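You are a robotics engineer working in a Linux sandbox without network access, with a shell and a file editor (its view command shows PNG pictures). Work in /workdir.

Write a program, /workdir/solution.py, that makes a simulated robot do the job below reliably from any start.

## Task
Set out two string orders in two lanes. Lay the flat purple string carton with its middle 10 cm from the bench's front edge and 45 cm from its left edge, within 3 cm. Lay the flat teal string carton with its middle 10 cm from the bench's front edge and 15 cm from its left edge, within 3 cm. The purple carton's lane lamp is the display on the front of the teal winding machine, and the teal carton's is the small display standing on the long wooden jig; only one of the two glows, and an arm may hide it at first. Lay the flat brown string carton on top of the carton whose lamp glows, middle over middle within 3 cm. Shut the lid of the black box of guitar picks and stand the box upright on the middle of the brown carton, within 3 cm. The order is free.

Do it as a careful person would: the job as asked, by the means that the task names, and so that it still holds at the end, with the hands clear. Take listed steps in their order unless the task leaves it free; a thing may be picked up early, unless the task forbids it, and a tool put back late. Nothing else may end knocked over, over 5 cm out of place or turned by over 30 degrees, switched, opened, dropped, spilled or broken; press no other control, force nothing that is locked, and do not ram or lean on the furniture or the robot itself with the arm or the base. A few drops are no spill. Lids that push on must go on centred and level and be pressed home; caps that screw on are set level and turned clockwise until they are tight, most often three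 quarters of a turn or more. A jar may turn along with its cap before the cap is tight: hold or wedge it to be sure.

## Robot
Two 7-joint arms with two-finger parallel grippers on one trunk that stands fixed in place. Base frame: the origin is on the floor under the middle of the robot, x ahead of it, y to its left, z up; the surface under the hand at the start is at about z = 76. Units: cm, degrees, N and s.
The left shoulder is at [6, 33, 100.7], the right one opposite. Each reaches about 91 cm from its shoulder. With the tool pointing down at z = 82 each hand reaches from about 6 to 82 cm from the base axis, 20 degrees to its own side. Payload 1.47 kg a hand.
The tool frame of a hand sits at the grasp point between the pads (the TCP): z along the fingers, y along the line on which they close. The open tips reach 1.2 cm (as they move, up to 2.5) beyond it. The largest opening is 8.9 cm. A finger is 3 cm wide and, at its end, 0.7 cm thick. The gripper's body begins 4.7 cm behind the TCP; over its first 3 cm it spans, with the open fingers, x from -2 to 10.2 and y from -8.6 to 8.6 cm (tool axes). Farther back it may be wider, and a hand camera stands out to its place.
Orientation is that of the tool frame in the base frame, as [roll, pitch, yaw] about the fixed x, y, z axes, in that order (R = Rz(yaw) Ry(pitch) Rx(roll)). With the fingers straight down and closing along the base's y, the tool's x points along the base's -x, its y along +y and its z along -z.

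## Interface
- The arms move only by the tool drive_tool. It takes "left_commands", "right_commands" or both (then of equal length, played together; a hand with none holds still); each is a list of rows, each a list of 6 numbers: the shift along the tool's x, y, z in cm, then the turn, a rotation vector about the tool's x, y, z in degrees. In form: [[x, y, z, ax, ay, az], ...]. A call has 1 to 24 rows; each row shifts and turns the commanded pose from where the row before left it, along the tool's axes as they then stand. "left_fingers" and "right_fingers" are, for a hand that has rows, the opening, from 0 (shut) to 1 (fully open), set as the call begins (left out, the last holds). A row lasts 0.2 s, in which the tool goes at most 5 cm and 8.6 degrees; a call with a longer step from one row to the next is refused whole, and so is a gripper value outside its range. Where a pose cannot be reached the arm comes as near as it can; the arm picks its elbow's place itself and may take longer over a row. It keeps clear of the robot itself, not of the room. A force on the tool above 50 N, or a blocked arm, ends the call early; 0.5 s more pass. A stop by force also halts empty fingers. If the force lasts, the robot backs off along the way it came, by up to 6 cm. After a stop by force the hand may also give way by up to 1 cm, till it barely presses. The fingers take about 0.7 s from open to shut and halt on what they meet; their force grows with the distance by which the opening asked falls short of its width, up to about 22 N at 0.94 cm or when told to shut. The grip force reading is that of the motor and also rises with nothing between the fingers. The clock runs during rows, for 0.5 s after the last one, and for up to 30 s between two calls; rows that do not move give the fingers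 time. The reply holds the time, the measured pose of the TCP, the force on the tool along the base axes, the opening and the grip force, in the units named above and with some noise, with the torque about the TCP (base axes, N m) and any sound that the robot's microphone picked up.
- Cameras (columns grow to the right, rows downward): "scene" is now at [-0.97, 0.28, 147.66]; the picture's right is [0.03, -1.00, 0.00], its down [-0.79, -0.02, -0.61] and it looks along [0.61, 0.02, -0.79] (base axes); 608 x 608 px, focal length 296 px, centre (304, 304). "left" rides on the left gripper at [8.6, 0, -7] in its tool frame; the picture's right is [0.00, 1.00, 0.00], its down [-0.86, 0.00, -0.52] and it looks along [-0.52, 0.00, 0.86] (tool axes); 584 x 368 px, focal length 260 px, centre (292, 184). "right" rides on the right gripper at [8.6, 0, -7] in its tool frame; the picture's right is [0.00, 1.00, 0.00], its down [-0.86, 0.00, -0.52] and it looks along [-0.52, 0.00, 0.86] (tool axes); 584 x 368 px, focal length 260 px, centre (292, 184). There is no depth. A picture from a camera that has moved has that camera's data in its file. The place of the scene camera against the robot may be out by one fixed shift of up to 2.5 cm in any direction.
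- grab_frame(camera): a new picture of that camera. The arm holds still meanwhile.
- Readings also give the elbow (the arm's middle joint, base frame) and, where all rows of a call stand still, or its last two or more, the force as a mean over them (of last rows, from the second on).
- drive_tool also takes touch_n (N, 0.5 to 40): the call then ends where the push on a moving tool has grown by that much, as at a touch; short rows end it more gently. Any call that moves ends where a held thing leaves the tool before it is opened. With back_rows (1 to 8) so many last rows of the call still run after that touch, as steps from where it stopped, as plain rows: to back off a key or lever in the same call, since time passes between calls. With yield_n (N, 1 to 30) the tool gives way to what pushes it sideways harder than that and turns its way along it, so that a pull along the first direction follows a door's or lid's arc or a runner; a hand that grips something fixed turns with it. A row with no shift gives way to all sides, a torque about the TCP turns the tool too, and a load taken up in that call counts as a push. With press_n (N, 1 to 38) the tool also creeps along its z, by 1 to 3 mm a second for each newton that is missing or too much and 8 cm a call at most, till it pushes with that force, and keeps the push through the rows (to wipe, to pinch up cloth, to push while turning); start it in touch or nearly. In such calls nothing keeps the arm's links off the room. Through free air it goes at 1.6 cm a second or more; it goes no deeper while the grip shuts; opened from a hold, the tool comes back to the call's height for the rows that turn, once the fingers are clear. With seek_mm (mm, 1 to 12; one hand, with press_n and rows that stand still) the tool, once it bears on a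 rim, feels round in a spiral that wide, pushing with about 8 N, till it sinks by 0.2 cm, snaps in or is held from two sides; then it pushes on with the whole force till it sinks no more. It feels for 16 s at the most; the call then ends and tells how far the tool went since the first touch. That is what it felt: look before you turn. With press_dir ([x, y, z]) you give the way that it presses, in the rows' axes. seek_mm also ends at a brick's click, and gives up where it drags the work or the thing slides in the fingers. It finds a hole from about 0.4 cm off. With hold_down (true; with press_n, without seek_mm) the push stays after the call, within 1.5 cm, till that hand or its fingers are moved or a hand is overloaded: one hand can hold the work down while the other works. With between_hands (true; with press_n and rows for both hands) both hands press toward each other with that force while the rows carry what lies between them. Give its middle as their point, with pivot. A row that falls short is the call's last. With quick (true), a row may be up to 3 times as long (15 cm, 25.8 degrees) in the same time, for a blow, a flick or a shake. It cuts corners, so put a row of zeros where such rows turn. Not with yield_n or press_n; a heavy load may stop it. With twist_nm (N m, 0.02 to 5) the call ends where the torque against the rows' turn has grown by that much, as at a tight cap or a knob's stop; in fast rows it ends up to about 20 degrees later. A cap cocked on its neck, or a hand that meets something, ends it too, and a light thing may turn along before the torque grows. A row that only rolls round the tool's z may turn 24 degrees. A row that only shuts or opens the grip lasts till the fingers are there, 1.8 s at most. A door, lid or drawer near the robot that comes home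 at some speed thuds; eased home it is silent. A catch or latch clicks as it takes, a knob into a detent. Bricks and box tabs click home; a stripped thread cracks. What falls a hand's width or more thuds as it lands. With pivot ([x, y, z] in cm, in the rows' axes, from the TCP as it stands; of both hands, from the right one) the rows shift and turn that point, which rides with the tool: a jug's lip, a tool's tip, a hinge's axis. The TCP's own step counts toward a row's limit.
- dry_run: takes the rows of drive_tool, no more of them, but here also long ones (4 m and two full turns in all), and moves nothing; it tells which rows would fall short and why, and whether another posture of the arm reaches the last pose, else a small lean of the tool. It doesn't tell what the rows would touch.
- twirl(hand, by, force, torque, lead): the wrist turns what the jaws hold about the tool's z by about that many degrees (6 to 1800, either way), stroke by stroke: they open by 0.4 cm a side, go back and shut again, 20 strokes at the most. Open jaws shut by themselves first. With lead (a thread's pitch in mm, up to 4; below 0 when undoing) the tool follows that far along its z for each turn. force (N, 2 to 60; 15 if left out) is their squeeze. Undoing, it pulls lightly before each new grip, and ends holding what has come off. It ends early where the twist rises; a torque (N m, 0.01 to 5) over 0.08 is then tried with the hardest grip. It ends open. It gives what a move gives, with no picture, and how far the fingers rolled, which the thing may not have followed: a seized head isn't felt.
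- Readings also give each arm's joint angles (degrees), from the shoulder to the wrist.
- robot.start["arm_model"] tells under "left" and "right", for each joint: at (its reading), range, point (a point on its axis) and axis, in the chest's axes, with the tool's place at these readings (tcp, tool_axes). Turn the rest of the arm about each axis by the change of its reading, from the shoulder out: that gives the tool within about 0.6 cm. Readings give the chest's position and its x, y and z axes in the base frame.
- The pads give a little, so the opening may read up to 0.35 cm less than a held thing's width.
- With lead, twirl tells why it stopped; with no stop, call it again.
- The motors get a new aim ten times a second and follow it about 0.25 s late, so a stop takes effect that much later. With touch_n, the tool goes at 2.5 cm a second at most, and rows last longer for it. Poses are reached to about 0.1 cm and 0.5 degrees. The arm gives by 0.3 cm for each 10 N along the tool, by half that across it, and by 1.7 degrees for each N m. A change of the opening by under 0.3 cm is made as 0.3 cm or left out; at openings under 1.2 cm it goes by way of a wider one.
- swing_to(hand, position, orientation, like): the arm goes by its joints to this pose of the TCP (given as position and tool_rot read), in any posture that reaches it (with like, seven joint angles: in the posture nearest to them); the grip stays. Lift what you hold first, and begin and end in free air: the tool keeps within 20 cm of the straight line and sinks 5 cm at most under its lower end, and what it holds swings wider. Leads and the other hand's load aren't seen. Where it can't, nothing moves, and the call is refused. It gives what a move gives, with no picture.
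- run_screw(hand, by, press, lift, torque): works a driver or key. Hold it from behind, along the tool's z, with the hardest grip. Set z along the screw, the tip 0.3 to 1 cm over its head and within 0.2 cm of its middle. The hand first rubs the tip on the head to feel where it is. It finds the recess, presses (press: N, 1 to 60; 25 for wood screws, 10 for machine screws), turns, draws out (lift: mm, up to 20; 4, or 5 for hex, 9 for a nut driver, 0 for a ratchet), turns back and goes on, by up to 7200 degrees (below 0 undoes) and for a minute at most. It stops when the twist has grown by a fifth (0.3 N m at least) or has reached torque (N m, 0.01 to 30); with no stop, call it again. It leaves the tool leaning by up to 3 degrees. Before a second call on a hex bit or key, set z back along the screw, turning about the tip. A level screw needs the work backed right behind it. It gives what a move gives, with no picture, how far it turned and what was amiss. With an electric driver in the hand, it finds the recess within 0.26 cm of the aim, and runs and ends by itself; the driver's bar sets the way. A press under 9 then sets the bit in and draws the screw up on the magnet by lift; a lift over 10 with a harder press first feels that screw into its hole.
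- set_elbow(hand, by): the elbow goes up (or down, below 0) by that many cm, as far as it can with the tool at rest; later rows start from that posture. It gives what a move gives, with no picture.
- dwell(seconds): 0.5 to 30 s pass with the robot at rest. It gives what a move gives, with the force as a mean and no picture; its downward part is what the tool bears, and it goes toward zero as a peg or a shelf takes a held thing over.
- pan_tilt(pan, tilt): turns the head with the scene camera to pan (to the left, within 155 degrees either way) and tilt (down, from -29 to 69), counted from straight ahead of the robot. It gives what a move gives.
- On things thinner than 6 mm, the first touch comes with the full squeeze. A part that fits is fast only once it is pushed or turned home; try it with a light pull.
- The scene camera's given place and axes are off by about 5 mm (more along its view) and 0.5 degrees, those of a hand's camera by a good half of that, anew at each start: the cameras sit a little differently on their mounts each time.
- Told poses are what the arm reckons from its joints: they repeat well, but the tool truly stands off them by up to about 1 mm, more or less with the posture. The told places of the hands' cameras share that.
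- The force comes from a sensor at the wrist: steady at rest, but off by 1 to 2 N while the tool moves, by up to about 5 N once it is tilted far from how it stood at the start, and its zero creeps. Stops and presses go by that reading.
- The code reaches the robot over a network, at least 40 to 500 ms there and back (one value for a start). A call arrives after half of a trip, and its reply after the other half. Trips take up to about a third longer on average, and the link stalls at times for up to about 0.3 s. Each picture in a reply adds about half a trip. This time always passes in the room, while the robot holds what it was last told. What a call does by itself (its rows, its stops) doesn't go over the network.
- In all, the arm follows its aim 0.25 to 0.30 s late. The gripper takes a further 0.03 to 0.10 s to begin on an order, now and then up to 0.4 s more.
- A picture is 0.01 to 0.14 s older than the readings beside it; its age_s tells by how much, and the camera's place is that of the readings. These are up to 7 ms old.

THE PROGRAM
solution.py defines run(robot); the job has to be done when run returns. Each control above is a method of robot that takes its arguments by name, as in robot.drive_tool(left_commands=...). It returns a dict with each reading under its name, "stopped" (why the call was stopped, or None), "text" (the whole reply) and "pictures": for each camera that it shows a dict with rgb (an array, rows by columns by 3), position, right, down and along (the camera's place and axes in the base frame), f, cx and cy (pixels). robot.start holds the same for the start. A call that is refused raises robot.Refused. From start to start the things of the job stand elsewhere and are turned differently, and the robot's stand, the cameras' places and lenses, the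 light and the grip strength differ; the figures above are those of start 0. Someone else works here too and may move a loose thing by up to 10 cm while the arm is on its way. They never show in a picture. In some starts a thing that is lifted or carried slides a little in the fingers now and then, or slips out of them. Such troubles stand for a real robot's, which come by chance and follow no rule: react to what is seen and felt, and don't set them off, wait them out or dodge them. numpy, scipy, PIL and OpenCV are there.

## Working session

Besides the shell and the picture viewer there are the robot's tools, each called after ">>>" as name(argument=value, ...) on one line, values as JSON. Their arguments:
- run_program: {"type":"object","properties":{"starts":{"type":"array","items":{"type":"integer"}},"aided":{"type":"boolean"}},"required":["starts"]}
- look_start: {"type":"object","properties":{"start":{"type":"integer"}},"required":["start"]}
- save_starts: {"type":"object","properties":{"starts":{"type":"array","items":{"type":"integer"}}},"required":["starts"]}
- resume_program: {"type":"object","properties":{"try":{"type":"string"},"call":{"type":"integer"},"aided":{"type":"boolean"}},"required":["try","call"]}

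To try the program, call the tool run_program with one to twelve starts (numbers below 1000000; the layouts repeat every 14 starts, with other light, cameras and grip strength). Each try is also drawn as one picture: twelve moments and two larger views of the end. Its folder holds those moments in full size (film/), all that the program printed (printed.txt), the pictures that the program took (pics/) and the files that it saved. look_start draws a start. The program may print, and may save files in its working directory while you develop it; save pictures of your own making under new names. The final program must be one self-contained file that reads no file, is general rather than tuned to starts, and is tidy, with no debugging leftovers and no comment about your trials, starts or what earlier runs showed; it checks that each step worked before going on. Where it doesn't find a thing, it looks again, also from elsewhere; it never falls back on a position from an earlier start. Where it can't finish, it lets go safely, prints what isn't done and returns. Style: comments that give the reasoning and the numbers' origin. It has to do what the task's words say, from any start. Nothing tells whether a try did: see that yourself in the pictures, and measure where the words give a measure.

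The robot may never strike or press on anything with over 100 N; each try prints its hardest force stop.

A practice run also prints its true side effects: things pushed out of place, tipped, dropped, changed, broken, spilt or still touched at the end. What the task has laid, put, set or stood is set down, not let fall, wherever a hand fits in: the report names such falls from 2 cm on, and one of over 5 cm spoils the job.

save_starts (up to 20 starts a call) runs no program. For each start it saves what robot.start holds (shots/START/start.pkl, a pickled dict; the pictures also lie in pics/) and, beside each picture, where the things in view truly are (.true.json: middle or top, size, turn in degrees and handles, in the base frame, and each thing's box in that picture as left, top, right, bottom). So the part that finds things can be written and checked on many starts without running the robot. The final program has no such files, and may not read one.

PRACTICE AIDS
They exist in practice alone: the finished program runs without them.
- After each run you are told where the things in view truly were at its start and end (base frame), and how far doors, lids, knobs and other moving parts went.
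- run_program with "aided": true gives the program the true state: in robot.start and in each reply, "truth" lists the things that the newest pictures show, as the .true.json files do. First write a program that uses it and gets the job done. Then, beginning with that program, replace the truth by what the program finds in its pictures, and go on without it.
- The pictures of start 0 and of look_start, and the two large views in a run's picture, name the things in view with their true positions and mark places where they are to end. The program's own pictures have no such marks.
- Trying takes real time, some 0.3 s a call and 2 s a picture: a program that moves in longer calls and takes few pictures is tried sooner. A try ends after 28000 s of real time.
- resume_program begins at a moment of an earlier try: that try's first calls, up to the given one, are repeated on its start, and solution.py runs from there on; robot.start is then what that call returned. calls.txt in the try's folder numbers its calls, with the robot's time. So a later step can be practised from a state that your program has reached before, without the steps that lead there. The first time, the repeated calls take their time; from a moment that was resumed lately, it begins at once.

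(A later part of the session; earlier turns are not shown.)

```bash
cd /workdir && ls && ls runs && wc -l src/*.py && cat src/a_head.py src/b_vision.py
```

```text
build.sh
dev
mont.py
pics
runs
shots
solution.py
src
start0
tab.py
tmp
002_start1
003_start0
004_start7
005_start7
006_start7
007_start14
007_start15
007_start16
007_start17
007_start18
007_start19
007_start20
007_start21
007_start22
007_start23
007_start24
007_start25
008_start26
008_start27
009_start14
010_start14
011_start14
012_start15
012_start16
012_start17
012_start18
012_start19
012_start20
012_start23
013_start17
014_start19
015_start17
015_start19
015_start20
015_start21
015_start24
  148 src/a_head.py
  247 src/b_vision.py
  139 src/c_plan.py
  121 src/d_motion.py
  352 src/e_job.py
 1007 total
"""Set out two string orders in their lanes, with the pick box on the lit one.

The cartons are wider than the jaws open, so they are slid over the bench under
two fingertips; only the brown one is lifted, between both hands. The program
goes round one loop: look at the bench, do the next thing that is missing, look
again. So a thing that was moved or has slipped is dealt with like any other.

Lengths are in cm, angles in degrees, forces in N, all in the base frame.
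"""
import functools
import heapq
import itertools
from typing import NamedTuple

import cv2
import numpy as np
from scipy.optimize import minimize
from scipy.spatial import cKDTree
from scipy.spatial.transform import Rotation

# The job: each lane's distance from the bench's front edge and from its left edge.
LANES = {"purple": (10.0, 45.0), "teal": (10.0, 15.0)}
CARTONS = ("teal", "brown", "purple")
TOLERANCE = 1.5         # half of the 3 cm allowed; the other half is for errors in seeing

# The things, as measured. The lid is hinged on the upper rim of a short side.
CARTON, CARTON_HEIGHT = 10.5, 0.8
BOX_WIDTH, BOX_LENGTH, BOX_WALL, BOX_HEIGHT = 7.0, 8.5, 2.7, 3.4
LID_OPEN, LID_UNKNOWN, LID_SHUT = (90, 115), (0, 115), (0, 0)   # ranges of the lid's angle
BENCH_TRIM = 0.3        # wooden rim round the bench's white top
BENCH_LENGTH = 124.0    # white part of the top, from the left edge to the green mat
STRIP = 30.0            # depth of the clear strip in front of the tools

# The robot, from its description.
HANDS = ("left", "right")
SIDE = {"left": 1.0, "right": -1.0}
SHOULDER = {"left": np.array([6.0, 33.0]), "right": np.array([6.0, -33.0])}
NOMINAL_TOP = 76.0      # the bench's height until it has been felt
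CAMERA_AT = np.array([8.6, 0.0, -7.0])
FINGER_WIDTH = 3.0
FINGER_ROW = 207        # the fingers never reach above this row of a hand's picture

# Level distance from the shoulder at which a hand can work on the bench. The arm model
# gives 72 with the fingers upright and 78 with them leaning outward by LEAN.
UPRIGHT_REACH, LEANING_REACH, LEAN = 68.0, 74.0, 15.0


class Place(NamedTuple):
    """A thing's middle, its turn about the vertical, and how far its lid is open."""
    x: float
    y: float
    yaw: float = 0.0
    lid: float = 0.0

    @property
    def xy(self):
        return np.array([self.x, self.y])

    def covers(self, xy, margin):
        """Whether points lie within a margin of a carton at this place."""
        return np.abs(turned(xy - self.xy, -self.yaw)).max(axis=-1) < CARTON / 2 + margin


class Bench(NamedTuple):
    """The front left corner of the bench's top, and the direction from front to back."""
    corner: np.ndarray
    yaw: float
    top: float

    def point(self, distances):
        """The points at given distances from the front edge and from the left edge."""
        return self.corner + turned(np.multiply(distances, (1, -1)), self.yaw)

    def distances(self, xy):
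        """How far points lie from the front edge and from the left edge."""
        return (xy - self.corner) @ unit(self.yaw), (xy - self.corner) @ unit(self.yaw - 90)


class Mishap(Exception):
    """A step did not go as expected; the bench has to be looked at anew."""


class CannotFinish(Exception):
    """The job has to be left, for the reason given."""


def unit(angle):
    return np.array([np.cos(np.radians(angle)), np.sin(np.radians(angle))])


def bearing(vector):
    return np.degrees(np.arctan2(vector[1], vector[0]))


def wrap(angle, period):
    """The angle nearest to zero that is the same up to whole periods."""
    return (angle + period / 2) % period - period / 2


def turned(xy, angle):
    c, s = unit(angle)
    return np.asarray(xy) @ np.array([[c, s], [-s, c]])


def at_height(xy, z):
    xy = np.asarray(xy, float)
    return np.concatenate([xy, np.full(xy.shape[:-1] + (1,), z)], axis=-1)


def apart(a, b):
    """The level distance between two places or points."""
    return np.hypot(a[0] - b[0], a[1] - b[1])


def ramp(value, zero, one):
    return np.clip((value - zero) / (one - zero), 0, 1).astype(np.float32)


def grid(x_range, y_range, cell):
    xs, ys = np.arange(*x_range, cell), np.arange(*y_range, cell)
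    return np.stack(np.meshgrid(xs, ys, indexing="ij"), axis=-1)


def blobs(mask):
    """The connected parts of a mask, the largest first."""
    count, labels, stats, _ = cv2.connectedComponentsWithStats(mask.astype(np.uint8))
    return (labels == i for i in sorted(range(1, count), key=lambda i: -stats[i, cv2.CC_STAT_AREA]))


def despeckled(mask, size):
    """A mask without its parts that are narrower than size."""
    return cv2.morphologyEx(mask.astype(np.uint8), cv2.MORPH_OPEN, np.ones((size, size))) > 0


def climb(score, start, steps):
    """The best values near start, and their score; steps are the first moves tried."""
    steps = np.array(steps, float)
    simplex = np.vstack([np.zeros(len(steps)), np.eye(len(steps))])
    best = minimize(lambda move: -score(start + move * steps), simplex[0], method="Nelder-Mead",
                    options={"initial_simplex": simplex, "xatol": 0.03, "fatol": 1e-3})
    return start + best.x * steps, -best.fun


def best_fit(fits):
    """Of pairs of a place and its score, the one with the highest score."""
    return max(fits, key=lambda fit: fit[1], default=(None, 0.0))


# ---------------------------------------------------------------- seeing

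# Hue range, and the saturations between which a colour comes to count in full. With the
# bench taken as white the cartons read 190, 35 and 272 degrees at a saturation of 0.4 to
# 0.6. Glare on their gloss pales them and turns the purple bluish, hence the low limits.
TINTS = {"teal": (170, 212, 0.12, 0.26), "brown": (20, 52, 0.16, 0.32), "purple": (240, 305, 0.08, 0.20)}


class View:
    """A picture with its camera, in colours relative to the bench's white."""

    def __init__(self, picture, top, from_hand=True):
        self.eye = np.array(picture["position"], float)
        self.axes = np.array([picture[axis] for axis in ("right", "down", "along")], float)
        self.focal, self.centre = picture["f"], np.array([picture["cx"], picture["cy"]])
        rgb = cv2.GaussianBlur(picture["rgb"].astype(np.float32), (0, 0), 0.8)
        rgb = rgb[:FINGER_ROW] if from_hand else rgb
        pixels = grid((0, rgb.shape[0]), (0, rgb.shape[1]), 1)[..., ::-1]
        self.rays = at_height((pixels + 0.5 - self.centre) / self.focal, 1.0) @ self.axes
        # What lies within the arms' reach at the bench's height is mostly its white top.
        ground = self.ground(top)
        near = rgb[(np.abs(ground[..., 0] - 60) < 25) & (np.abs(ground[..., 1]) < 55)]
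        level = near.min(axis=1)
        low, high = np.percentile(level, [55, 85])
        white = np.median(near[(level >= low) & (level <= high)], axis=0)
        self.hue, self.saturation, self.value = cv2.split(cv2.cvtColor(rgb / white, cv2.COLOR_RGB2HSV))

    def ground(self, z):
        """Where each pixel's ray comes down to the height z."""
        length = (z - self.eye[2]) / np.minimum(self.rays[..., 2:], -1e-3)
        return self.eye[:2] + length * self.rays[..., :2]

    def pixels(self, points):
        local = (points - self.eye) @ self.axes.T
        return self.centre - 0.5 + self.focal * local[..., :2] / np.maximum(local[..., 2:], 1e-3)

    def sample(self, image, xy, z):
        """An image's values at a two-dimensional array of points at the height z; 0 outside it."""
        where = self.pixels(at_height(xy, z)).astype(np.float32)
        return cv2.remap(np.asarray(image, np.float32), where, None, cv2.INTER_LINEAR)

    def shows(self, xy, z):
        return self.sample(np.ones_like(self.value), xy, z) > 0.99

    def hued(self, low, high):
        return (self.hue - low) % 360 < (high - low) % 360

    def tint(self, colour):
        """How surely each pixel has a carton's colour. The floor is brownish too, but darker."""
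        low, high, pale, full = TINTS[colour]
        bright = ramp(self.value, 0.48, 0.56) if colour == "brown" else ramp(self.value, 0.3, 0.45)
        return self.hued(low, high) * ramp(self.saturation, pale, full) * bright

    def white(self):
        return (self.value > 0.6) & (self.saturation < 0.2)

    def black(self):
        """How surely each pixel is black; shadows on the bench keep half of its brightness."""
        return ramp(self.value, 0.46, 0.30)

    def on_bench(self, bench):
        from_front, from_left = bench.distances(self.ground(bench.top))
        return (from_front > 0.5) & (from_left > 0.5) & (from_left < BENCH_LENGTH)


def find_bench(view, top):
    """The bench, from where its white top ends at the front and on the left; or None."""
    cell = 0.1
    points = grid((22, 85), (-25, 80), cell)
    seen = view.shows(points, top)
    sheet = next(blobs(despeckled(view.sample(view.white(), points, top) > 0.5, 15)), None)
    if sheet is None:
        return None
    # The first white point of each column is on the front edge, unless a thing lies there.
    columns = np.flatnonzero(sheet.any(axis=0))
    rows = sheet[:, columns].argmax(axis=0)
    edge = points[rows, columns][seen[np.maximum(rows - 5, 0), columns] & (rows > 5)]
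    if len(edge) < 30 / cell:
        return None
    lag = len(edge) // 3
    yaw = np.median(bearing((edge[lag:] - edge[:-lag]).T)) - 90
    front = np.median(edge @ unit(yaw))
    # The left edge is taken near the corner; farther back, bright drawer handles adjoin it.
    rows = np.flatnonzero(sheet.any(axis=1))
    columns = sheet.shape[1] - 1 - sheet[rows, ::-1].argmax(axis=1)
    edge = points[rows, columns][seen[rows, np.minimum(columns + 5, sheet.shape[1] - 1)]]
    edge = edge[np.abs(edge @ unit(yaw) - front - 10) < 8]
    if len(edge) < 8 / cell:
        return None
    left = np.median(edge @ unit(yaw + 90))
    return Bench((front - BENCH_TRIM) * unit(yaw) + (left + BENCH_TRIM) * unit(yaw + 90), yaw, top)


def square_templates(cell):
    """For turns in steps of 6 degrees: the mean over a carton less that over a rim round it."""
    offsets = grid((-36 * cell, 36.5 * cell), (-36 * cell, 36.5 * cell), cell)
    for yaw in range(-42, 48, 6):
        distance = np.abs(turned(offsets, -yaw)).max(axis=-1) - CARTON / 2
        inside, rim = distance < 0, (distance > 0.3) & (distance < 1.8)
        yield yaw, (inside / inside.sum() - rim / rim.sum()).astype(np.float32)


def find_carton(view, bench, colour, z):
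    """A carton with its top at the height z: its place, and the share of its outline that shows."""
    cell = 0.3
    tint = view.tint(colour)
    points = bench.corner + grid((-12, STRIP + 12), (-BENCH_LENGTH, 8), cell)
    # Closing by 1.5 cm fills in the white print.
    flat = cv2.morphologyEx(view.sample(tint, points, z), cv2.MORPH_CLOSE, np.ones((5, 5)))
    # What the black box covers speaks neither for nor against the carton.
    flat = np.maximum(flat, 0.5 * view.sample(view.black() * view.on_bench(bench), points, z))
    from_front, from_left = bench.distances(points)
    allowed = (from_front > 0) & (from_front < STRIP) & (from_left > 0)
    best, start = -1, None
    for yaw, template in square_templates(cell):
        match = cv2.filter2D(flat, -1, template, borderType=cv2.BORDER_CONSTANT) * allowed
        if match.max() > best:
            best, start = match.max(), np.array([*points.reshape(-1, 2)[match.argmax()], yaw])

    # Then the outline is drawn onto the colour's sharp edges, which glare does not shift.
    def ring(distance):
        side = np.stack([np.full(20, CARTON / 2 + distance), np.linspace(-4.6, 4.6, 20)], axis=-1)
        return np.concatenate([turned(side, angle) for angle in (0, 90, 180, 270)])

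    rings = np.array([ring(distance) for distance in (-0.5, -0.3, -0.1, 0.1, 0.3, 0.5)])

    def across_edges(place):
        outline = place[:2] + turned(rings, place[2])
        return view.sample(tint, outline, z) * view.shows(outline, z).all(axis=0)

    def sharpness(place):
        values = across_edges(place)
        return np.mean(values[:3] - values[3:])

    place, _ = climb(sharpness, start, (0.4, 0.4, 3))
    values = across_edges(place)
    shown = np.mean(values[:2].max(axis=0) - values[-1] > 0.35)
    return Place(*place[:2], wrap(place[2], 90)), shown


def find_beneath(view, bench, colour, upper):
    """The place of a carton that another one covers, from how far it sticks out."""
    offsets = grid((-17, 17.1), (-17, 17.1), 0.2)
    points = upper.xy + turned(offsets, upper.yaw)
    tint = view.sample(view.tint(colour), points, bench.top + CARTON_HEIGHT) > 0.5
    # The picks are coloured too, but they never lie outside the upper carton's outline.
    visible = offsets[despeckled(tint, 3) & ~upper.covers(points, 0) & (bench.distances(points)[0] < STRIP)]
    high, low = visible.max(axis=0, initial=CARTON / 2), visible.min(axis=0, initial=-CARTON / 2)
    return Place(*(upper.xy + turned(high + low, upper.yaw)), upper.yaw)


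def find_clutter(views, bench, cartons):
    """Points of the strip, but for the cartons, where no camera sees the bare white top."""
    points = bench.point(grid((1, STRIP + 3), (1, BENCH_LENGTH), 0.3))
    bare = [view.sample(view.white(), points, bench.top) > 0.5 for view in views]
    taken = [place.covers(points, 1.2) for place in cartons]
    return points[despeckled(~np.any(bare + taken, axis=0), 2)]


def box_solids(place, foot):
    """Corner points of the box's body and of its lid; place.yaw points to the hinge."""
    radius = 1.2
    half = np.array([BOX_LENGTH, BOX_WIDTH]) / 2
    outline = np.array([np.sign(unit(quarter + 45)) * (half - radius) + radius * unit(quarter + angle)
                        for quarter in (0, 90, 180, 270) for angle in (0, 30, 60, 90)])
    body = np.vstack([at_height(outline, 0), at_height(outline, BOX_WALL)])
    lid = np.vstack([at_height(outline, BOX_WALL), at_height(outline, BOX_HEIGHT)])
    hinge = np.array([BOX_LENGTH / 2, BOX_WALL])
    lid[:, ::2] = hinge + turned(lid[:, ::2] - hinge, -place.lid)
    return [np.column_stack([place.xy + turned(solid[:, :2], place.yaw), foot + solid[:, 2]]) for solid in (body, lid)]


def find_box(view, bench, foot, lid_range):
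    """The box standing at the height foot: its place and how well its silhouette fits (0 to 1)."""
    known = view.on_bench(bench)
    black = view.black() * known
    # Bridge the gap at the hinge, and fill in the coloured picks.
    solid = cv2.morphologyEx((black > 0.5).astype(np.uint8), cv2.MORPH_CLOSE, np.ones((7, 7)))
    cv2.drawContours(solid, cv2.findContours(solid, cv2.RETR_EXTERNAL, cv2.CHAIN_APPROX_SIMPLE)[0], -1, 1, -1)
    black = np.maximum(black, cv2.erode(solid, np.ones((5, 5))))
    ground = view.ground(foot + BOX_WALL)
    pixel_area = np.abs(np.linalg.det(np.stack(np.gradient(ground, axis=(0, 1)), axis=-1)))
    fits = []
    for blob in blobs(solid):
        if blob.sum() < 200:
            break
        middle = ground[blob].mean(axis=0)
        if pixel_area[blob].sum() > 0.7 * BOX_WIDTH * BOX_LENGTH and bench.distances(middle)[0] < STRIP:
            near = cv2.dilate(blob.astype(np.uint8), np.ones((7, 7)))
            fits.append(fit_box(view, black * near, known, middle, foot, lid_range))
    return best_fit(fits)


def fit_box(view, black, known, middle, foot, lid_range):
    """Match the box's silhouette to the black pixels round middle, by overlap over union."""
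    left, top, width, height = cv2.boundingRect((black > 0).astype(np.uint8))
    left, top = max(left - 25, 0), max(top - 25, 0)
    window = np.s_[top:top + height + 50, left:left + width + 50]
    # Three times the resolution makes the score smooth enough to climb.
    black, known = (cv2.resize(image[window].astype(np.float32), None, fx=3, fy=3) for image in (black, known))

    def overlap(values):
        place = Place(*values[:3], np.clip(values[3], *lid_range))
        drawn = np.zeros(black.shape, np.uint8)
        for solid in box_solids(place, foot):
            corners = (view.pixels(solid) - (left, top)) * 3 + 1
            cv2.fillConvexPoly(drawn, cv2.convexHull(np.round(corners * 16).astype(np.int32)), 1, shift=4)
        both = black[drawn > 0].sum()
        return both / (known[drawn > 0].sum() + black.sum() - both)

    guesses = []
    for angle in np.unique(np.clip((0, 60, 100), *lid_range)):
        for yaw in range(0, 360, 15):
            # Shift the guess so that the silhouette, not the body, is centred on the blob.
            points = np.vstack(box_solids(Place(*middle, yaw, angle), foot))
            spread = (view.eye[2] - foot - BOX_WALL) / (view.eye[2] - points[:, 2:])
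            seen_at = (view.eye[:2] + (points[:, :2] - view.eye[:2]) * spread).mean(axis=0)
            guesses.append(np.array([*(2 * middle - seen_at), yaw, angle]))
    guesses.sort(key=overlap, reverse=True)
    values, score = best_fit(climb(overlap, guess, (0.6, 0.6, 6, 8)) for guess in guesses[:5])
    return Place(*values[:3], np.clip(values[3], *lid_range)), score


def read_lamps(view, bench):
    """The colours whose lamps are seen to glow; None if the jig or the winder is not in view."""
    ground = view.ground(bench.top + 3)
    from_front, from_left = bench.distances(ground)
    zone = (from_front > STRIP) & (from_front < 72) & (from_left > 0) & (from_left < 62)
    teal = zone & view.hued(170, 215) & (view.saturation > 0.3) & (view.value > 0.12)
    winder = next(blobs(teal), None)
    wood = next(blobs(zone & (from_front < 50) & view.hued(20, 52) & (view.saturation > 0.35)), None)
    if winder is None or wood is None or np.ptp(from_left[winder]) < 12 or np.ptp(from_left[wood]) < 35:
        return None
    vivid = zone & (view.saturation > 0.4) & (view.value > 0.4)
    left, top, width, height = cv2.boundingRect(winder.astype(np.uint8))
    # The jig's figures are green, and nothing else on this part of the bench is.
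    on_jig = vivid & view.hued(90, 160)
    on_jig[top:top + height, left:left + width] = False
    # The winder's display is in the lower left quarter of its outline. Any vivid colour
    # counts there but the teal of its case and the yellow of the button below it.
    face = np.s_[top + height // 2:top + height, left:left + width // 2]
    on_winder = (vivid & ~view.hued(165, 220) & ~view.hued(20, 75))[face]
    return [colour for colour, pixels in (("teal", on_jig), ("purple", on_winder)) if pixels.sum() >= 4]
```

```bash
cd /workdir && cat src/c_plan.py src/d_motion.py
```

```text
# ---------------------------------------------------------------- planning

CLEARANCE = 1.6         # kept round a sliding carton; the survey errs by up to 1 cm
PLANNING_MARGIN = 0.7   # extra for later moves, since each look places things a little differently
FINGER_ROOM = 4.5       # taken up on either side of the brown carton by the hands that lift it


class Move(NamedTuple):
    """Slide a carton straight to a goal with a hand; with no hand, lift the brown one onto its base."""
    colour: str
    hand: str = None
    goal: Place = None


def nearest_hand(*points):
    """The hand that has the least far to reach for all these points, and how far that is."""
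    reach = {hand: max(apart(point, SHOULDER[hand]) for point in points) for hand in HANDS}
    return min(reach.items(), key=lambda item: item[1])


class Strip:
    """The free room on the front of the bench."""

    def __init__(self, bench, clutter):
        self.bench, self.clutter, self.trees = bench, clutter, {}

    def gap(self, points, yaw, obstacle):
        """From cartons at points, turned by yaw, to another carton or (None) to the clutter."""
        if obstacle is None:
            if yaw not in self.trees:
                self.trees[yaw] = cKDTree(turned(self.clutter, -yaw))
            return self.trees[yaw].query(turned(points, -yaw), p=np.inf)[0] - CARTON / 2
        # Two squares are apart if they are so along an axis of either.
        along = [np.abs(turned(points - obstacle.xy, -axis)).max(axis=-1) for axis in (yaw, obstacle.yaw)]
        return np.maximum(*along) - CARTON / 2 * (1 + np.abs(unit(yaw - obstacle.yaw)).sum())

    def free_spots(self, cartons, hands):
        """Points that have a carton's room round them and are well within reach of all these hands."""
        points = self.bench.point(grid((7, 22), (10, BENCH_LENGTH - 10), 1.0)).reshape(-1, 2)
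        good = [self.gap(points, self.bench.yaw, obstacle) > CLEARANCE for obstacle in (None, *cartons)]
        good += [apart(points.T, SHOULDER[hand]) < UPRIGHT_REACH - 2 for hand in hands]
        if not np.all(good, axis=0).any():
            raise CannotFinish("the bench has no free spot within reach")
        return points[np.all(good, axis=0)]


class Planner:
    """Finds a short sequence of moves that stacks the brown carton and fills the lanes.

    Both hands reach only the middle of the bench, so the stack is built there and then
    slid to its lane. A layout maps colours to places; a carton that lies under the brown
    one is left out of it, since the two slide as one.
    """

    def __init__(self, strip, base, lanes):
        self.strip, self.base, self.lanes, self.yaw = strip, base, lanes, strip.bench.yaw
        # Two rows of spots, far enough apart for a carton in one to pass those in the other.
        spots = [Place(*strip.bench.point((from_front, from_left)), self.yaw)
                 for from_front in (7.5, 21) for from_left in range(9, 90, 3)]
        self.goals = list(dict.fromkeys([*lanes.values(), *spots]))
        # The search asks the same questions over and over.
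        self.passes, self.staged, self.blocks = map(functools.cache, (self.passes, self.staged, self.blocks))

    def passes(self, place, obstacle, margin):
        """For each goal, whether a carton gets there past an obstacle while it is turned square."""
        ways = np.linspace(place.xy, np.array(self.goals)[:, :2], 40)
        gaps = np.min([self.strip.gap(ways, yaw, obstacle) for yaw in {place.yaw, self.yaw}], axis=0)
        # A carton that lies closer to begin with may keep that gap until it is past.
        leaving = (apart(ways.T, place).T < CARTON + 2) & (gaps > gaps[0] - 0.2)
        clear = gaps > CLEARANCE + margin
        return (clear | leaving).all(axis=0) & clear[-1]

    def staged(self, place, margin):
        """Whether a carton lies about square to the bench, with each side in reach of its hand."""
        side = (CARTON + FINGER_ROOM) / 2 * unit(self.yaw + 90)
        return abs(wrap(place.yaw - self.yaw, 90)) < 9 - 3 * margin and all(
            apart(place.xy + SIDE[hand] * side, SHOULDER[hand]) < UPRIGHT_REACH - margin for hand in HANDS)

    def blocks(self, obstacle, brown, base, margin):
        """Whether an obstacle is in the way of the lifting hands; the base is only so at the start."""
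        start = brown.xy + np.outer((-FINGER_ROOM, 0, FINGER_ROOM), unit(brown.yaw + 90))
        way = start if obstacle == base else np.linspace(start, start + base.xy - brown.xy, 10)
        return self.strip.gap(way, brown.yaw, obstacle).min() < 0.3 + margin

    def hindrances(self, layout, margin):
        """How many things at least have to be moved before the brown carton can be stacked."""
        brown, base = layout["brown"], layout.get(self.base, layout["brown"])
        return (sum(not self.staged(place, margin) for place in {brown, base})
                or any(self.blocks(obstacle, brown, base, margin)
                       for obstacle in (*layout.values(), None) if obstacle != brown))

    def missing(self, layout, stacked):
        """An estimate of the cost that is still to come."""
        ways = [apart(place, self.lanes[colour]) for colour, place in layout.items()
                if colour != "brown" or self.base not in layout]
        cost = sum(self.cost(way) for way in ways if way > TOLERANCE)
        return cost if stacked else cost + self.cost(15) * (1 + self.hindrances(layout, PLANNING_MARGIN))

    @staticmethod
    def cost(way):
        """A metre of way counts like a further move."""
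        return 1 + way / 100

    def moves(self, layout, stacked, margin):
        """Each possible move, with the layout after it and whether the stack then stands."""
        if not stacked and not self.hindrances(layout, margin):
            after = dict(layout)
            after["brown"] = after.pop(self.base, layout["brown"])
            yield Move("brown"), after, True
        for colour, place in layout.items():
            obstacles = [None] + [layout[other] for other in layout if other != colour]
            free = np.all([self.passes(place, obstacle, margin) for obstacle in obstacles], axis=0)
            for goal in itertools.compress(self.goals, free):
                hand, reach = nearest_hand(place, goal)
                # A carton needs 5 cm of way to be turned square; in its lane it need not be.
                if reach < LEANING_REACH - margin and apart(place, goal) > (TOLERANCE if goal == self.lanes[colour] else 5):
                    yield Move(colour, hand, goal), {**layout, colour: goal}, stacked

    def plan(self, layout, stacked, pending):
        """The pending moves if the next can be made; else new ones by best-first search, or None."""
        if pending and any(move == pending[0] for move, _, _ in self.moves(layout, stacked, 0.0)):
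            return pending
        order, done = itertools.count(), set()
        queue = [(0.0, next(order), 0.0, [], layout, stacked)]
        while queue and len(done) < 3000:
            _, _, cost, moves, layout, stacked = heapq.heappop(queue)
            if (tuple(layout.values()), stacked) in done:
                continue
            done.add((tuple(layout.values()), stacked))
            if not self.missing(layout, stacked):
                return moves
            for move, after, stands in self.moves(layout, stacked, PLANNING_MARGIN if moves else 0.0):
                total = cost + self.cost(apart(layout[move.colour], after[move.colour]))
                # Overrating what is to come by a fifth spares most of the search and costs little.
                heapq.heappush(queue, (total + 1.2 * self.missing(after, stands), next(order), total,
                                       moves + [move], after, stands))
        return None


# ---------------------------------------------------------------- moving

# Openings, and how far the fingertips then stand out beyond the tool's point (measured by touch).
SHUT, NARROW, WIDE, OPEN = 0.0, 0.6, 0.75, 1.0
TIPS = {SHUT: 2.45, NARROW: 2.22, WIDE: 1.95}
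ROWS_A_CALL = 24
SAFE_HEIGHT = NOMINAL_TOP + 16      # the fingertips pass 2 cm over the open lid
GUARD = 6.0                         # a push above the force sensor's drift that harms nothing


class Pose(NamedTuple):
    """A pose with the fingers down: heading points to the camera's side, lean tips them that way."""
    x: float
    y: float
    z: float
    heading: float
    lean: float = 0.0

    @property
    def axes(self):
        return Rotation.from_euler("ZY", [self.heading, -self.lean], degrees=True).as_matrix() @ np.diag([1, -1, -1])

    def shifted(self, xy=(0.0, 0.0), z=0.0):
        return self._replace(x=self.x + xy[0], y=self.y + xy[1], z=self.z + z)


# Beside the shoulders, out of the cameras' sight and of the other arm's way.
PARK = {hand: Pose(32.0, 50.0 * SIDE[hand], 108.0, 30.0 * SIDE[hand]) for hand in HANDS}


def outward(hand, xy):
    """The direction from a hand's shoulder; headings within a right angle of it suit the wrist."""
    return bearing(np.subtract(xy[:2], SHOULDER[hand]))


def camera_over(xy, z, heading, lean=LEAN):
    """The pose that holds the camera at a point. With LEAN, the rows above the fingers look straight down."""
    return Pose(*(at_height(xy, z) - Pose(0, 0, 0, heading, lean).axes @ CAMERA_AT), heading, lean)


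class Arms:
    """The robot's controls, in terms of poses in the base frame."""

    def __init__(self, robot):
        self.robot, self.reply = robot, robot.start

    def axes(self, hand):
        return Rotation.from_euler("xyz", self.reply[hand + "_tool_rot"], degrees=True).as_matrix()

    def pose(self, hand):
        side = self.axes(hand)[:, 0]
        return Pose(*self.reply[hand + "_position"], bearing(side), np.degrees(np.arcsin(side[2])))

    def width(self, hand):
        return self.reply[hand + "_gripper_width"]

    def picture(self, camera):
        return self.robot.grab_frame(camera=camera)["pictures"][camera]

    def unwind(self):
        """Swing to the parking poses with every joint near mid-range; the wrists start near a stop."""
        for hand, pose in PARK.items():
            self.reply = self.robot.swing_to(hand=hand, position=list(pose[:3]), orientation=[180, 0, pose.heading],
                                             like=[-30, -25, 0, 125, 0, 80, 0])

    def follow(self, paths, opening=None, **options):
        """Go through poses, one a row; tell whether all went by without a stop."""
        rows = {}
        for hand, path in paths.items():
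            poses = [Pose(*pose) for pose in path]
            axes = [self.axes(hand)] + [pose.axes for pose in poses]
            shifts = np.diff([pose[:3] for pose in (self.pose(hand), *poses)], axis=0)
            rows[hand] = [np.append(shift @ before, Rotation.from_matrix(before.T @ after).as_rotvec(degrees=True))
                          .round(4).tolist() for shift, before, after in zip(shifts, axes, axes[1:])]
            if opening is not None:
                options[hand + "_fingers"] = opening
        for first in range(0, max(map(len, rows.values())), ROWS_A_CALL):
            commands = {hand + "_commands": rows[hand][first:first + ROWS_A_CALL] for hand in rows}
            self.reply = self.robot.drive_tool(**commands, **options)
            if self.reply["stopped"]:
                return False
        return True

    def lines(self, goals, step, rest=0):
        """Straight paths in equally many rows, of at most step cm and 8 degrees, then rows at rest."""
        changes = np.array([np.subtract(goal, self.pose(hand)) for hand, goal in goals.items()])
        count = int(max(np.linalg.norm(changes[:, :3], axis=1).max() / step,
                        np.linalg.norm(changes[:, 3:], axis=1).max() / 8)) + 1
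        return {hand: [*np.linspace(self.pose(hand), goal, count + 1)[1:], *[goal] * rest]
                for hand, goal in goals.items()}

    def move(self, goals, step=4.0, rest=0, **options):
        """Go straight to poses, where nothing should be in the way."""
        if not self.follow(self.lines(goals, step, rest), **options):
            raise Mishap(f"a move was stopped: {self.reply['stopped']}")

    def touch(self, hand, lowest, step=0.25, force=3.0):
        """Sink slowly till the hand bears on something; its height there, or else the lowest."""
        self.follow(self.lines({hand: self.pose(hand)._replace(z=lowest)}, step), touch_n=force)
        return self.pose(hand).z

    def set_fingers(self, hand, opening):
        """Five rows at rest are 1 s, which covers the fingers' 0.7 s and their delay."""
        self.follow({hand: [self.pose(hand)] * 5}, opening)

    def travel(self, goals, opening=None):
        """Go over everything to poses, or to the safe height above them; an idle hand parks."""
        low = {hand: self.pose(hand)._replace(z=SAFE_HEIGHT) for hand in HANDS if self.pose(hand).z < SAFE_HEIGHT - 1}
        if low:
            self.move(low, step=3.0)
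        above = {hand: goal._replace(z=max(goal.z, SAFE_HEIGHT)) for hand, goal in {**PARK, **goals}.items()}
        self.move(above, rest=2, opening=opening)
        if any(apart(self.pose(hand), above[hand]) > 1.0 for hand in goals):
            raise Mishap("a hand fell short of its goal")

    def come_down(self, goals, opening):
        """Travel to poses and sink to them, ready to stop at anything that is in the way."""
        self.travel(goals, opening)
        self.move(goals, step=2.0, rest=1, touch_n=GUARD)
```

```bash
cd /workdir && cat src/e_job.py; cat build.sh; cat dev/debug.py; cat dev/ed.py
```

```text
# ---------------------------------------------------------------- the job

ROUNDS = 40             # an undisturbed job takes up to 10; the rest is for mishaps
SURVEY_HEIGHT = 48.0    # from here the two hands' cameras take in the whole strip
CLOSE_HEIGHT = 32.0     # from here one takes in the box with its open lid
GRIP_HEIGHT = 2.3       # the fingertips are then 0.4 cm above the box's foot


class Job:
    """What is known of the bench, and the steps that change it."""

    def __init__(self, robot):
        self.arms = Arms(robot)
        self.bench = self.strip = self.base = None
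        self.places, self.pending = {}, []
        self.lid_range = LID_OPEN
        self.lifted = False     # whether the brown carton may lie on its base by now
        self.stale = True       # whether anything may have changed since the last survey

    # -------- what the places mean

    def lane(self, colour):
        return Place(*self.bench.point(LANES[colour]), self.bench.yaw)

    def piled(self):
        """Whether the brown carton lies on its base, if only by a part."""
        return self.lifted and self.places["brown"].covers(self.places[self.base].xy, CARTON / 2 - 0.5)

    def stacked(self):
        return apart(self.places["brown"], self.places[self.base]) < TOLERANCE

    def surface(self, xy, margin=0.0):
        """The height of the bench, or of the highest carton within a margin of a point."""
        layers = [2 if colour == "brown" and self.piled() else 1
                  for colour in CARTONS if self.places[colour].covers(np.array(xy[:2]), margin)]
        return self.bench.top + CARTON_HEIGHT * max(layers, default=0)

    def cartons(self):
        return [self.places[colour] for colour in CARTONS]

    def undone(self):
        """The parts of the job that the last look did not show as done."""
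        known = len(self.places) == 4 and self.base
        done = {f"the {colour} carton in its lane": known and apart(self.places[colour], self.lane(colour)) < TOLERANCE
                for colour in LANES}
        done["the brown carton on the lit one"] = known and self.stacked()
        done["the lid shut"] = self.lid_range == LID_SHUT
        done["the box on the brown carton"] = known and apart(self.places["box"], self.places["brown"]) < TOLERANCE
        return [part for part in done if not done[part]]

    # -------- looking

    def look(self, aims, height):
        """Views from straight above points, one for each hand that has an aim and a heading."""
        self.arms.travel({hand: camera_over(xy, self.bench.top + height, heading) for hand, (xy, heading) in aims.items()})
        return [View(self.arms.picture(hand), self.bench.top) for hand in aims]

    def scene_views(self):
        """The head's view over the whole bench, then from other directions."""
        for pan, tilt in ((8, 42), (22, 34), (-6, 50)):
            self.arms.robot.pan_tilt(pan=pan, tilt=tilt)
            yield View(self.arms.picture("scene"), NOMINAL_TOP, from_hand=False)

    def lamp_views(self):
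        """The head's views, then nearer ones by the left hand, which looks ahead and down."""
        yield from self.scene_views()
        for from_left in (30, 40):
            eye = self.bench.point((0, from_left))
            self.arms.travel({"left": camera_over(eye, self.bench.top + 40, self.bench.yaw, lean=60)})
            yield View(self.arms.picture("left"), self.bench.top)

    def find_base(self):
        """The colour whose lamp glows; as just one does, a jig that stays dark means purple."""
        dark = 0
        for view in self.lamp_views():
            glowing = read_lamps(view, self.bench)
            if glowing is not None and len(glowing) == 1:
                return glowing[0]
            dark += glowing == []
        if dark >= 2:
            return "purple"
        raise CannotFinish("cannot tell which lamp glows")

    def measure_bench(self):
        """Find the bench's corner with a hand's camera, which is truer than the head's, and feel its height."""
        for from_left in (25, 15, 35):
            view, = self.look({"left": (self.bench.point((13, from_left)), self.bench.yaw)}, SURVEY_HEIGHT)
            if find_bench(view, self.bench.top):
                break
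        else:
            raise CannotFinish("the bench's corner was not found")
        spots = Strip(self.bench, find_clutter([view], self.bench, [])).free_spots([], ["left"])
        spot = spots[apart(spots.T, self.lane("teal")).argmin()]
        expected = NOMINAL_TOP + TIPS[SHUT]
        self.arms.come_down({"left": Pose(*spot, expected + 3, outward("left", spot))}, SHUT)
        top = self.arms.touch("left", expected - 3) - TIPS[SHUT]
        self.bench = find_bench(view, top) or self.bench._replace(top=top)

    def locate(self, name, views):
        """A thing's place in the view that shows it best, or None; a nearer view counts as better."""
        if name == "box":
            foot = self.surface(self.places["box"]) if "box" in self.places else self.bench.top
            fits, least = [find_box(view, self.bench, foot, self.lid_range) for view in views], 0.7
        else:
            z = self.bench.top + CARTON_HEIGHT * (2 if name == "brown" and self.lifted and self.piled() else 1)
            fits, least = [find_carton(view, self.bench, name, z) for view in views], 0.35
        return best_fit((place, score - 0.005 * apart(place, view.eye))
                        for (place, score), view in zip(fits, views) if score > least)[0]

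    def survey(self):
        """Find everything from above; where something is not found, look from elsewhere."""
        for shift in ((0, 0), (0, -12), (0, 12), (-6, 0), (6, 0)):
            views = self.look({hand: (self.bench.point(np.add((15, from_left), shift)), self.bench.yaw)
                               for hand, from_left in zip(HANDS, (25, 75))}, SURVEY_HEIGHT)
            found = {name: self.locate(name, views) for name in (*CARTONS, "box")}
            brown, base = found["brown"], found[self.base]
            if self.lifted and brown and (base is None or brown.covers(base.xy, CARTON / 2 + 0.7)):
                nearest = min(views, key=lambda view: apart(view.eye, brown))
                found[self.base] = find_beneath(nearest, self.bench, self.base, brown)
            if all(found.values()):
                self.places, self.stale = found, False
                self.strip = Strip(self.bench, find_clutter(views, self.bench, self.cartons()))
                return
        raise CannotFinish("not found: " + ", ".join(name for name in found if found[name] is None))

    def confirm(self, name, hand):
        """Look closely at a thing just before going for it, since it may have been moved."""
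        believed = self.places[name]
        view, = self.look({hand: (believed.xy, outward(hand, believed))}, CLOSE_HEIGHT)
        place = self.locate(name, [view])
        if place is None or apart(place, believed) > 3:
            self.stale = True
            raise Mishap(f"the {name} is not where it was seen")
        if name == "brown" and self.piled():
            self.places[self.base] = find_beneath(view, self.bench, self.base, place)
        self.places[name] = place
        if apart(place, believed) > 1.2:
            raise Mishap(f"the {name} lies a little off where it was seen")
        return place

    def check_at_hand(self, colour, hand):
        """A last look past the fingers: held by a corner, a carton could be swung off the bench."""
        view = View(self.arms.picture(hand), self.bench.top, from_hand=False)
        place, shown = find_carton(view, self.bench, colour, self.surface(self.places[colour]))
        DEBUG("at hand", colour, np.round(place.xy - self.places[colour].xy, 1), round(shown, 2))
        if shown > 0.25 and apart(place, self.places[colour]) > 2:
            raise Mishap(f"the {colour} carton has moved away from the fingers")

    # -------- acting

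    def come_down(self, goals, opening):
        self.stale = True
        self.arms.come_down(goals, opening)

    def shut_lid(self):
        """Sweep the lid over from behind with shut fingers, then ease it home."""
        hand, _ = nearest_hand(self.places["box"])
        box = self.confirm("box", hand)
        foot, hinge = self.surface(box), box.xy + BOX_LENGTH / 2 * unit(box.yaw)
        # The fingers meet the lid with their flat side, which is the thinner way.
        heading = outward(hand, box) + wrap(box.yaw + 90 - outward(hand, box), 180)

        def tips(behind, height):
            return {hand: Pose(*(hinge + behind * unit(box.yaw)), foot + height + TIPS[SHUT], heading)}

        self.come_down(tips(5, 9), SHUT)
        self.lid_range = LID_UNKNOWN
        # An arc of 6.5 to 7 cm round the hinge keeps the tips on the 8.5 cm lid.
        for behind, height in ((-1, 9), (-3, 8.5), (-5, 7), (-6, 5.5), (-6.5, 4.4)):
            self.arms.move(tips(behind, height), step=0.5, touch_n=GUARD)
        top = self.arms.touch(hand, foot + BOX_HEIGHT + TIPS[SHUT] - 1, step=0.08, force=4.0) - TIPS[SHUT]
        if abs(top - foot - BOX_HEIGHT) > 0.4:
            raise Mishap("the lid was not felt at the height of a shut box")
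        self.lid_range = LID_SHUT

    def slide(self, colour, hand, goal):
        """Press on a carton's middle with two spread fingertips and draw it along, turning it square."""
        place = self.confirm(colour, hand)
        # Leaning outward adds reach, and lifts the hand's body over the tools behind the strip.
        heading = outward(hand, max(place, goal, key=lambda point: apart(point, SHOULDER[hand])))
        depth = np.dot((TIPS[NARROW], FINGER_WIDTH / 2), unit(LEAN))
        contact = Pose(*place.xy, self.surface(place) + depth, heading, LEAN)
        self.come_down({hand: contact.shifted(z=1.2)}, NARROW)
        self.check_at_hand(colour, hand)
        felt = self.arms.touch(hand, contact.z - 1.2)
        DEBUG("touch", round(felt - contact.z, 2))
        if abs(felt - contact.z) > 0.5:
            raise Mishap(f"the {colour} carton was not felt under the fingers")
        press = {"press_n": 5.0, "press_dir": (-contact.axes[2]).tolist()}
        self.arms.move({hand: self.arms.pose(hand)}, rest=2, **press)
        # The carton follows a turn only while it slides; on the spot the fingertips would slip.
        end = self.arms.pose(hand)._replace(x=goal.x, y=goal.y, heading=heading + wrap(goal.yaw - place.yaw, 90))
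        self.arms.move({hand: end}, step=1.2, rest=2, **press)

    def squeeze(self, xy=(0.0, 0.0), z=0.0, rest=0):
        """Shift the carton between the hands. It stays put at 10 N and 2.5 cm/s; short calls notice a drop."""
        calls = int(np.hypot(*xy) / 3) + 1
        for _ in range(calls):
            goals = {hand: self.arms.pose(hand).shifted(np.divide(xy, calls), z / calls) for hand in HANDS}
            self.arms.move(goals, step=0.3 if z else 0.5, rest=rest, press_n=10.0, between_hands=True)
            span = apart(*map(self.arms.pose, HANDS))
            DEBUG("span", round(span, 2))
            if abs(span - CARTON - FINGER_WIDTH) > 0.7:
                raise Mishap("the brown carton is not between the hands")

    def stack(self):
        """Lift the brown carton by two opposite sides, between the hands, onto its base."""
        hand, _ = nearest_hand(self.places["brown"], self.places[self.base])
        if not self.piled():
            self.confirm(self.base, hand)
        brown, base = self.confirm("brown", hand), self.places[self.base]
        beside = {}
        for hand in HANDS:
            # The cameras point away from each other. The tips hover 0.25 cm over what lies
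            # beneath them: the bench, or the base if the carton is on it and has to be put right.
            heading = brown.yaw + 90 * SIDE[hand]
            fingers = brown.xy + turned(grid((CARTON / 2, 9.5), (-3.7, 4), 3.7), heading)
            raised = self.piled() and (base.covers(brown.xy, 0) or base.covers(fingers, 0.3).any())
            z = self.bench.top + CARTON_HEIGHT * raised + 0.25 + TIPS[WIDE]
            beside[hand] = Pose(*(brown.xy + (CARTON + FINGER_WIDTH) / 2 * unit(heading)), z, heading)

        def back(pose, distance, z=0.0):
            return pose.shifted(distance * unit(pose.heading), z)

        self.come_down({hand: back(pose, 1.0, z=1.0) for hand, pose in beside.items()}, WIDE)
        self.check_at_hand("brown", "left")
        self.arms.move({hand: back(pose, 1.0) for hand, pose in beside.items()}, step=0.25, rest=1, touch_n=GUARD)
        self.arms.move({hand: back(pose, 0.2) for hand, pose in beside.items()}, step=0.3, rest=1)
        try:
            self.squeeze(rest=5)
            self.lifted = True
            self.squeeze(z=1.5)
            self.squeeze(base.xy - np.mean([self.arms.pose(hand)[:2] for hand in HANDS], axis=0))
            # Stop 0.1 cm above the base, or the fingertips would take it along as they part.
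            lowest = min(self.arms.pose(hand).z for hand in HANDS) - TIPS[WIDE] - 0.25
            self.squeeze(z=self.bench.top + CARTON_HEIGHT + 0.1 - lowest)
            self.places["brown"] = base
        finally:
            self.arms.move({hand: back(self.arms.pose(hand), 1.2) for hand in HANDS}, step=0.3)

    def carry_box(self, hand, goal):
        """Take the box across its width, carry it to a point and set it down by touch."""
        box = self.confirm("box", hand)
        heading = outward(hand, box) + wrap(box.yaw - outward(hand, box), 180)
        # A low grip leaves the most room to slide, but the tips must clear a carton beside the box.
        grip = Pose(*box.xy, self.surface(box, 5.5) + GRIP_HEIGHT, heading)
        over_foot = grip.z - self.surface(box)

        def aloft(pose):
            """1.5 cm over the bare bench. Near cartons 4.2 cm: the box then clears the stack even
            if it slides down the whole 2.6 cm that the pads hold, yet would not fall far."""
            return Pose(*pose)._replace(z=self.bench.top + over_foot + (1.5, 4.2)[self.surface(pose, 9) > self.bench.top])

        self.come_down({hand: grip}, OPEN)
        try:
            self.arms.set_fingers(hand, NARROW)
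            self.check_grip(hand)
            self.arms.move({hand: aloft(grip)}, step=0.6)
            way = self.arms.lines({hand: Pose(*goal, self.arms.pose(hand).z, self.bench.yaw)}, step=2.0)[hand]
            self.arms.follow({hand: [aloft(pose) for pose in way]})
            self.check_grip(hand)
        finally:
            if self.holds_box(hand):
                felt = self.arms.touch(hand, self.surface(self.arms.pose(hand)) + over_foot - 0.5, step=0.2, force=2.5)
                DEBUG("set down", round(felt - over_foot - self.surface(self.arms.pose(hand)), 2))
            self.arms.set_fingers(hand, OPEN)
            self.places["box"] = Place(*self.arms.pose(hand)[:2])

    def holds_box(self, hand):
        """The pads give by up to 0.35 cm; empty, the fingers close to 5.3 cm."""
        return abs(self.arms.width(hand) - BOX_WIDTH) < 0.6

    def check_grip(self, hand):
        DEBUG("grip", self.arms.width(hand), self.arms.reply["stopped"])
        if self.arms.reply["stopped"] or not self.holds_box(hand):
            raise Mishap("the box is not firmly between the fingers")

    def deliver_box(self):
        """Stand the box on the stack; where no hand reaches both, hand it over by way of the bench."""
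        box, brown = self.places["box"], self.places["brown"]
        hand, reach = nearest_hand(box, brown)
        if reach < UPRIGHT_REACH:
            self.carry_box(hand, self.confirm("brown", hand).xy)
        else:
            spots = self.strip.free_spots(self.cartons(), HANDS)
            self.carry_box(nearest_hand(box)[0], spots[apart(spots.T, box).argmin()])

    def set_box_aside(self):
        """Stand the box as far from the cartons and their lanes as its hand reaches."""
        hand, _ = nearest_hand(self.places["box"])
        spots = self.strip.free_spots(self.cartons(), [hand])
        room = np.min([apart(spots.T, place) for place in (*self.cartons(), *map(self.lane, LANES))], axis=0)
        self.carry_box(hand, spots[room.argmax()])

    def step(self):
        """Do the next thing that is missing: the lid first, as the open box is easily upset."""
        if self.lid_range != LID_SHUT:
            return self.shut_lid()
        layout = {colour: self.places[colour] for colour in CARTONS if colour != self.base or not self.piled()}
        lanes = {colour: self.lane(colour) for colour in LANES}
        # The stack is slid by its top, but it is the base that has to end in the lane.
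        offset = self.places["brown"].xy - self.places[self.base].xy if self.stacked() else 0
        lanes["brown"] = Place(*(lanes[self.base].xy + offset), self.bench.yaw)
        moves = Planner(self.strip, self.base, lanes).plan(layout, self.stacked(), self.pending)
        DEBUG("plan", moves)
        if moves == []:
            return self.deliver_box()
        if moves is None or self.surface(self.places["box"], BOX_WIDTH / 2) > self.bench.top:
            return self.set_box_aside()
        if moves[0].hand is None:
            self.pending = []   # what follows depends on how the stack turns out
            return self.stack()
        self.pending = moves[1:]
        return self.slide(*moves[0])

    def prepare(self):
        self.arms.unwind()
        self.bench = next(filter(None, (find_bench(view, NOMINAL_TOP) for view in self.scene_views())), None)
        if self.bench is None:
            raise CannotFinish("the bench was not found")
        self.base = self.find_base()
        self.measure_bench()
        DEBUG("bench", self.bench, self.base)

    def work(self):
        for _ in range(ROUNDS):
            try:
                if self.stale:
                    self.survey()
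                    DEBUG("survey", self)
                if not self.undone():
                    return
                self.step()
            except Mishap as mishap:
                print("Looking again:", mishap)
                self.pending = []
        raise CannotFinish("too many steps went wrong")


def run(robot):
    job = Job(robot)
    try:
        job.prepare()
        job.work()
        print("The job is done.")
    except (CannotFinish, Mishap, robot.Refused) as reason:
        print(f"Giving up: {reason}. Not done: {'; '.join(job.undone())}.")
    # Every step lets go of what it holds, even when it fails, so the hands can simply leave.
    try:
        job.arms.travel({})
    except (Mishap, robot.Refused) as reason:
        print("The hands could not be parked:", reason)
#!/bin/bash
# build.sh [final | extra files]
cd /workdir
if [ "$1" = final ]; then cat src/[a-e]_*.py | grep -v '^ *DEBUG(' > solution.py; else cat src/[a-e]_*.py dev/debug.py "$@" > solution.py; fi
python3 -c "import ast;ast.parse(open('solution.py').read())" && wc -l solution.py


def DEBUG(tag, *values):
    def short(v):
        if isinstance(v, Job):
            return " ".join("%s(%.1f,%.1f,%.0f)" % (k[:2], *p[:3]) for k, p in v.places.items())
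        if isinstance(v, Bench):
            return "%.2f %.2f yaw %.2f top %.2f" % (*v.corner, v.yaw, v.top)
        if isinstance(v, list) and v and isinstance(v[0], Move):
            return " ".join("%s%s(%.0f,%.0f)" % (m.colour[0], m.hand[0].upper(), *m.goal[:2]) if m.hand else "STACK" for m in v)
        return str(v)
    with open("log.txt", "a") as f:
        f.write(" ".join([tag, *map(short, values)]) + "\n")
def edit(path,pairs):
    s=open('/workdir/'+path).read()
    for a,b in pairs:
        assert s.count(a)==1,(a,s.count(a))
        s=s.replace(a,b)
    open('/workdir/'+path,'w').write(s)
```

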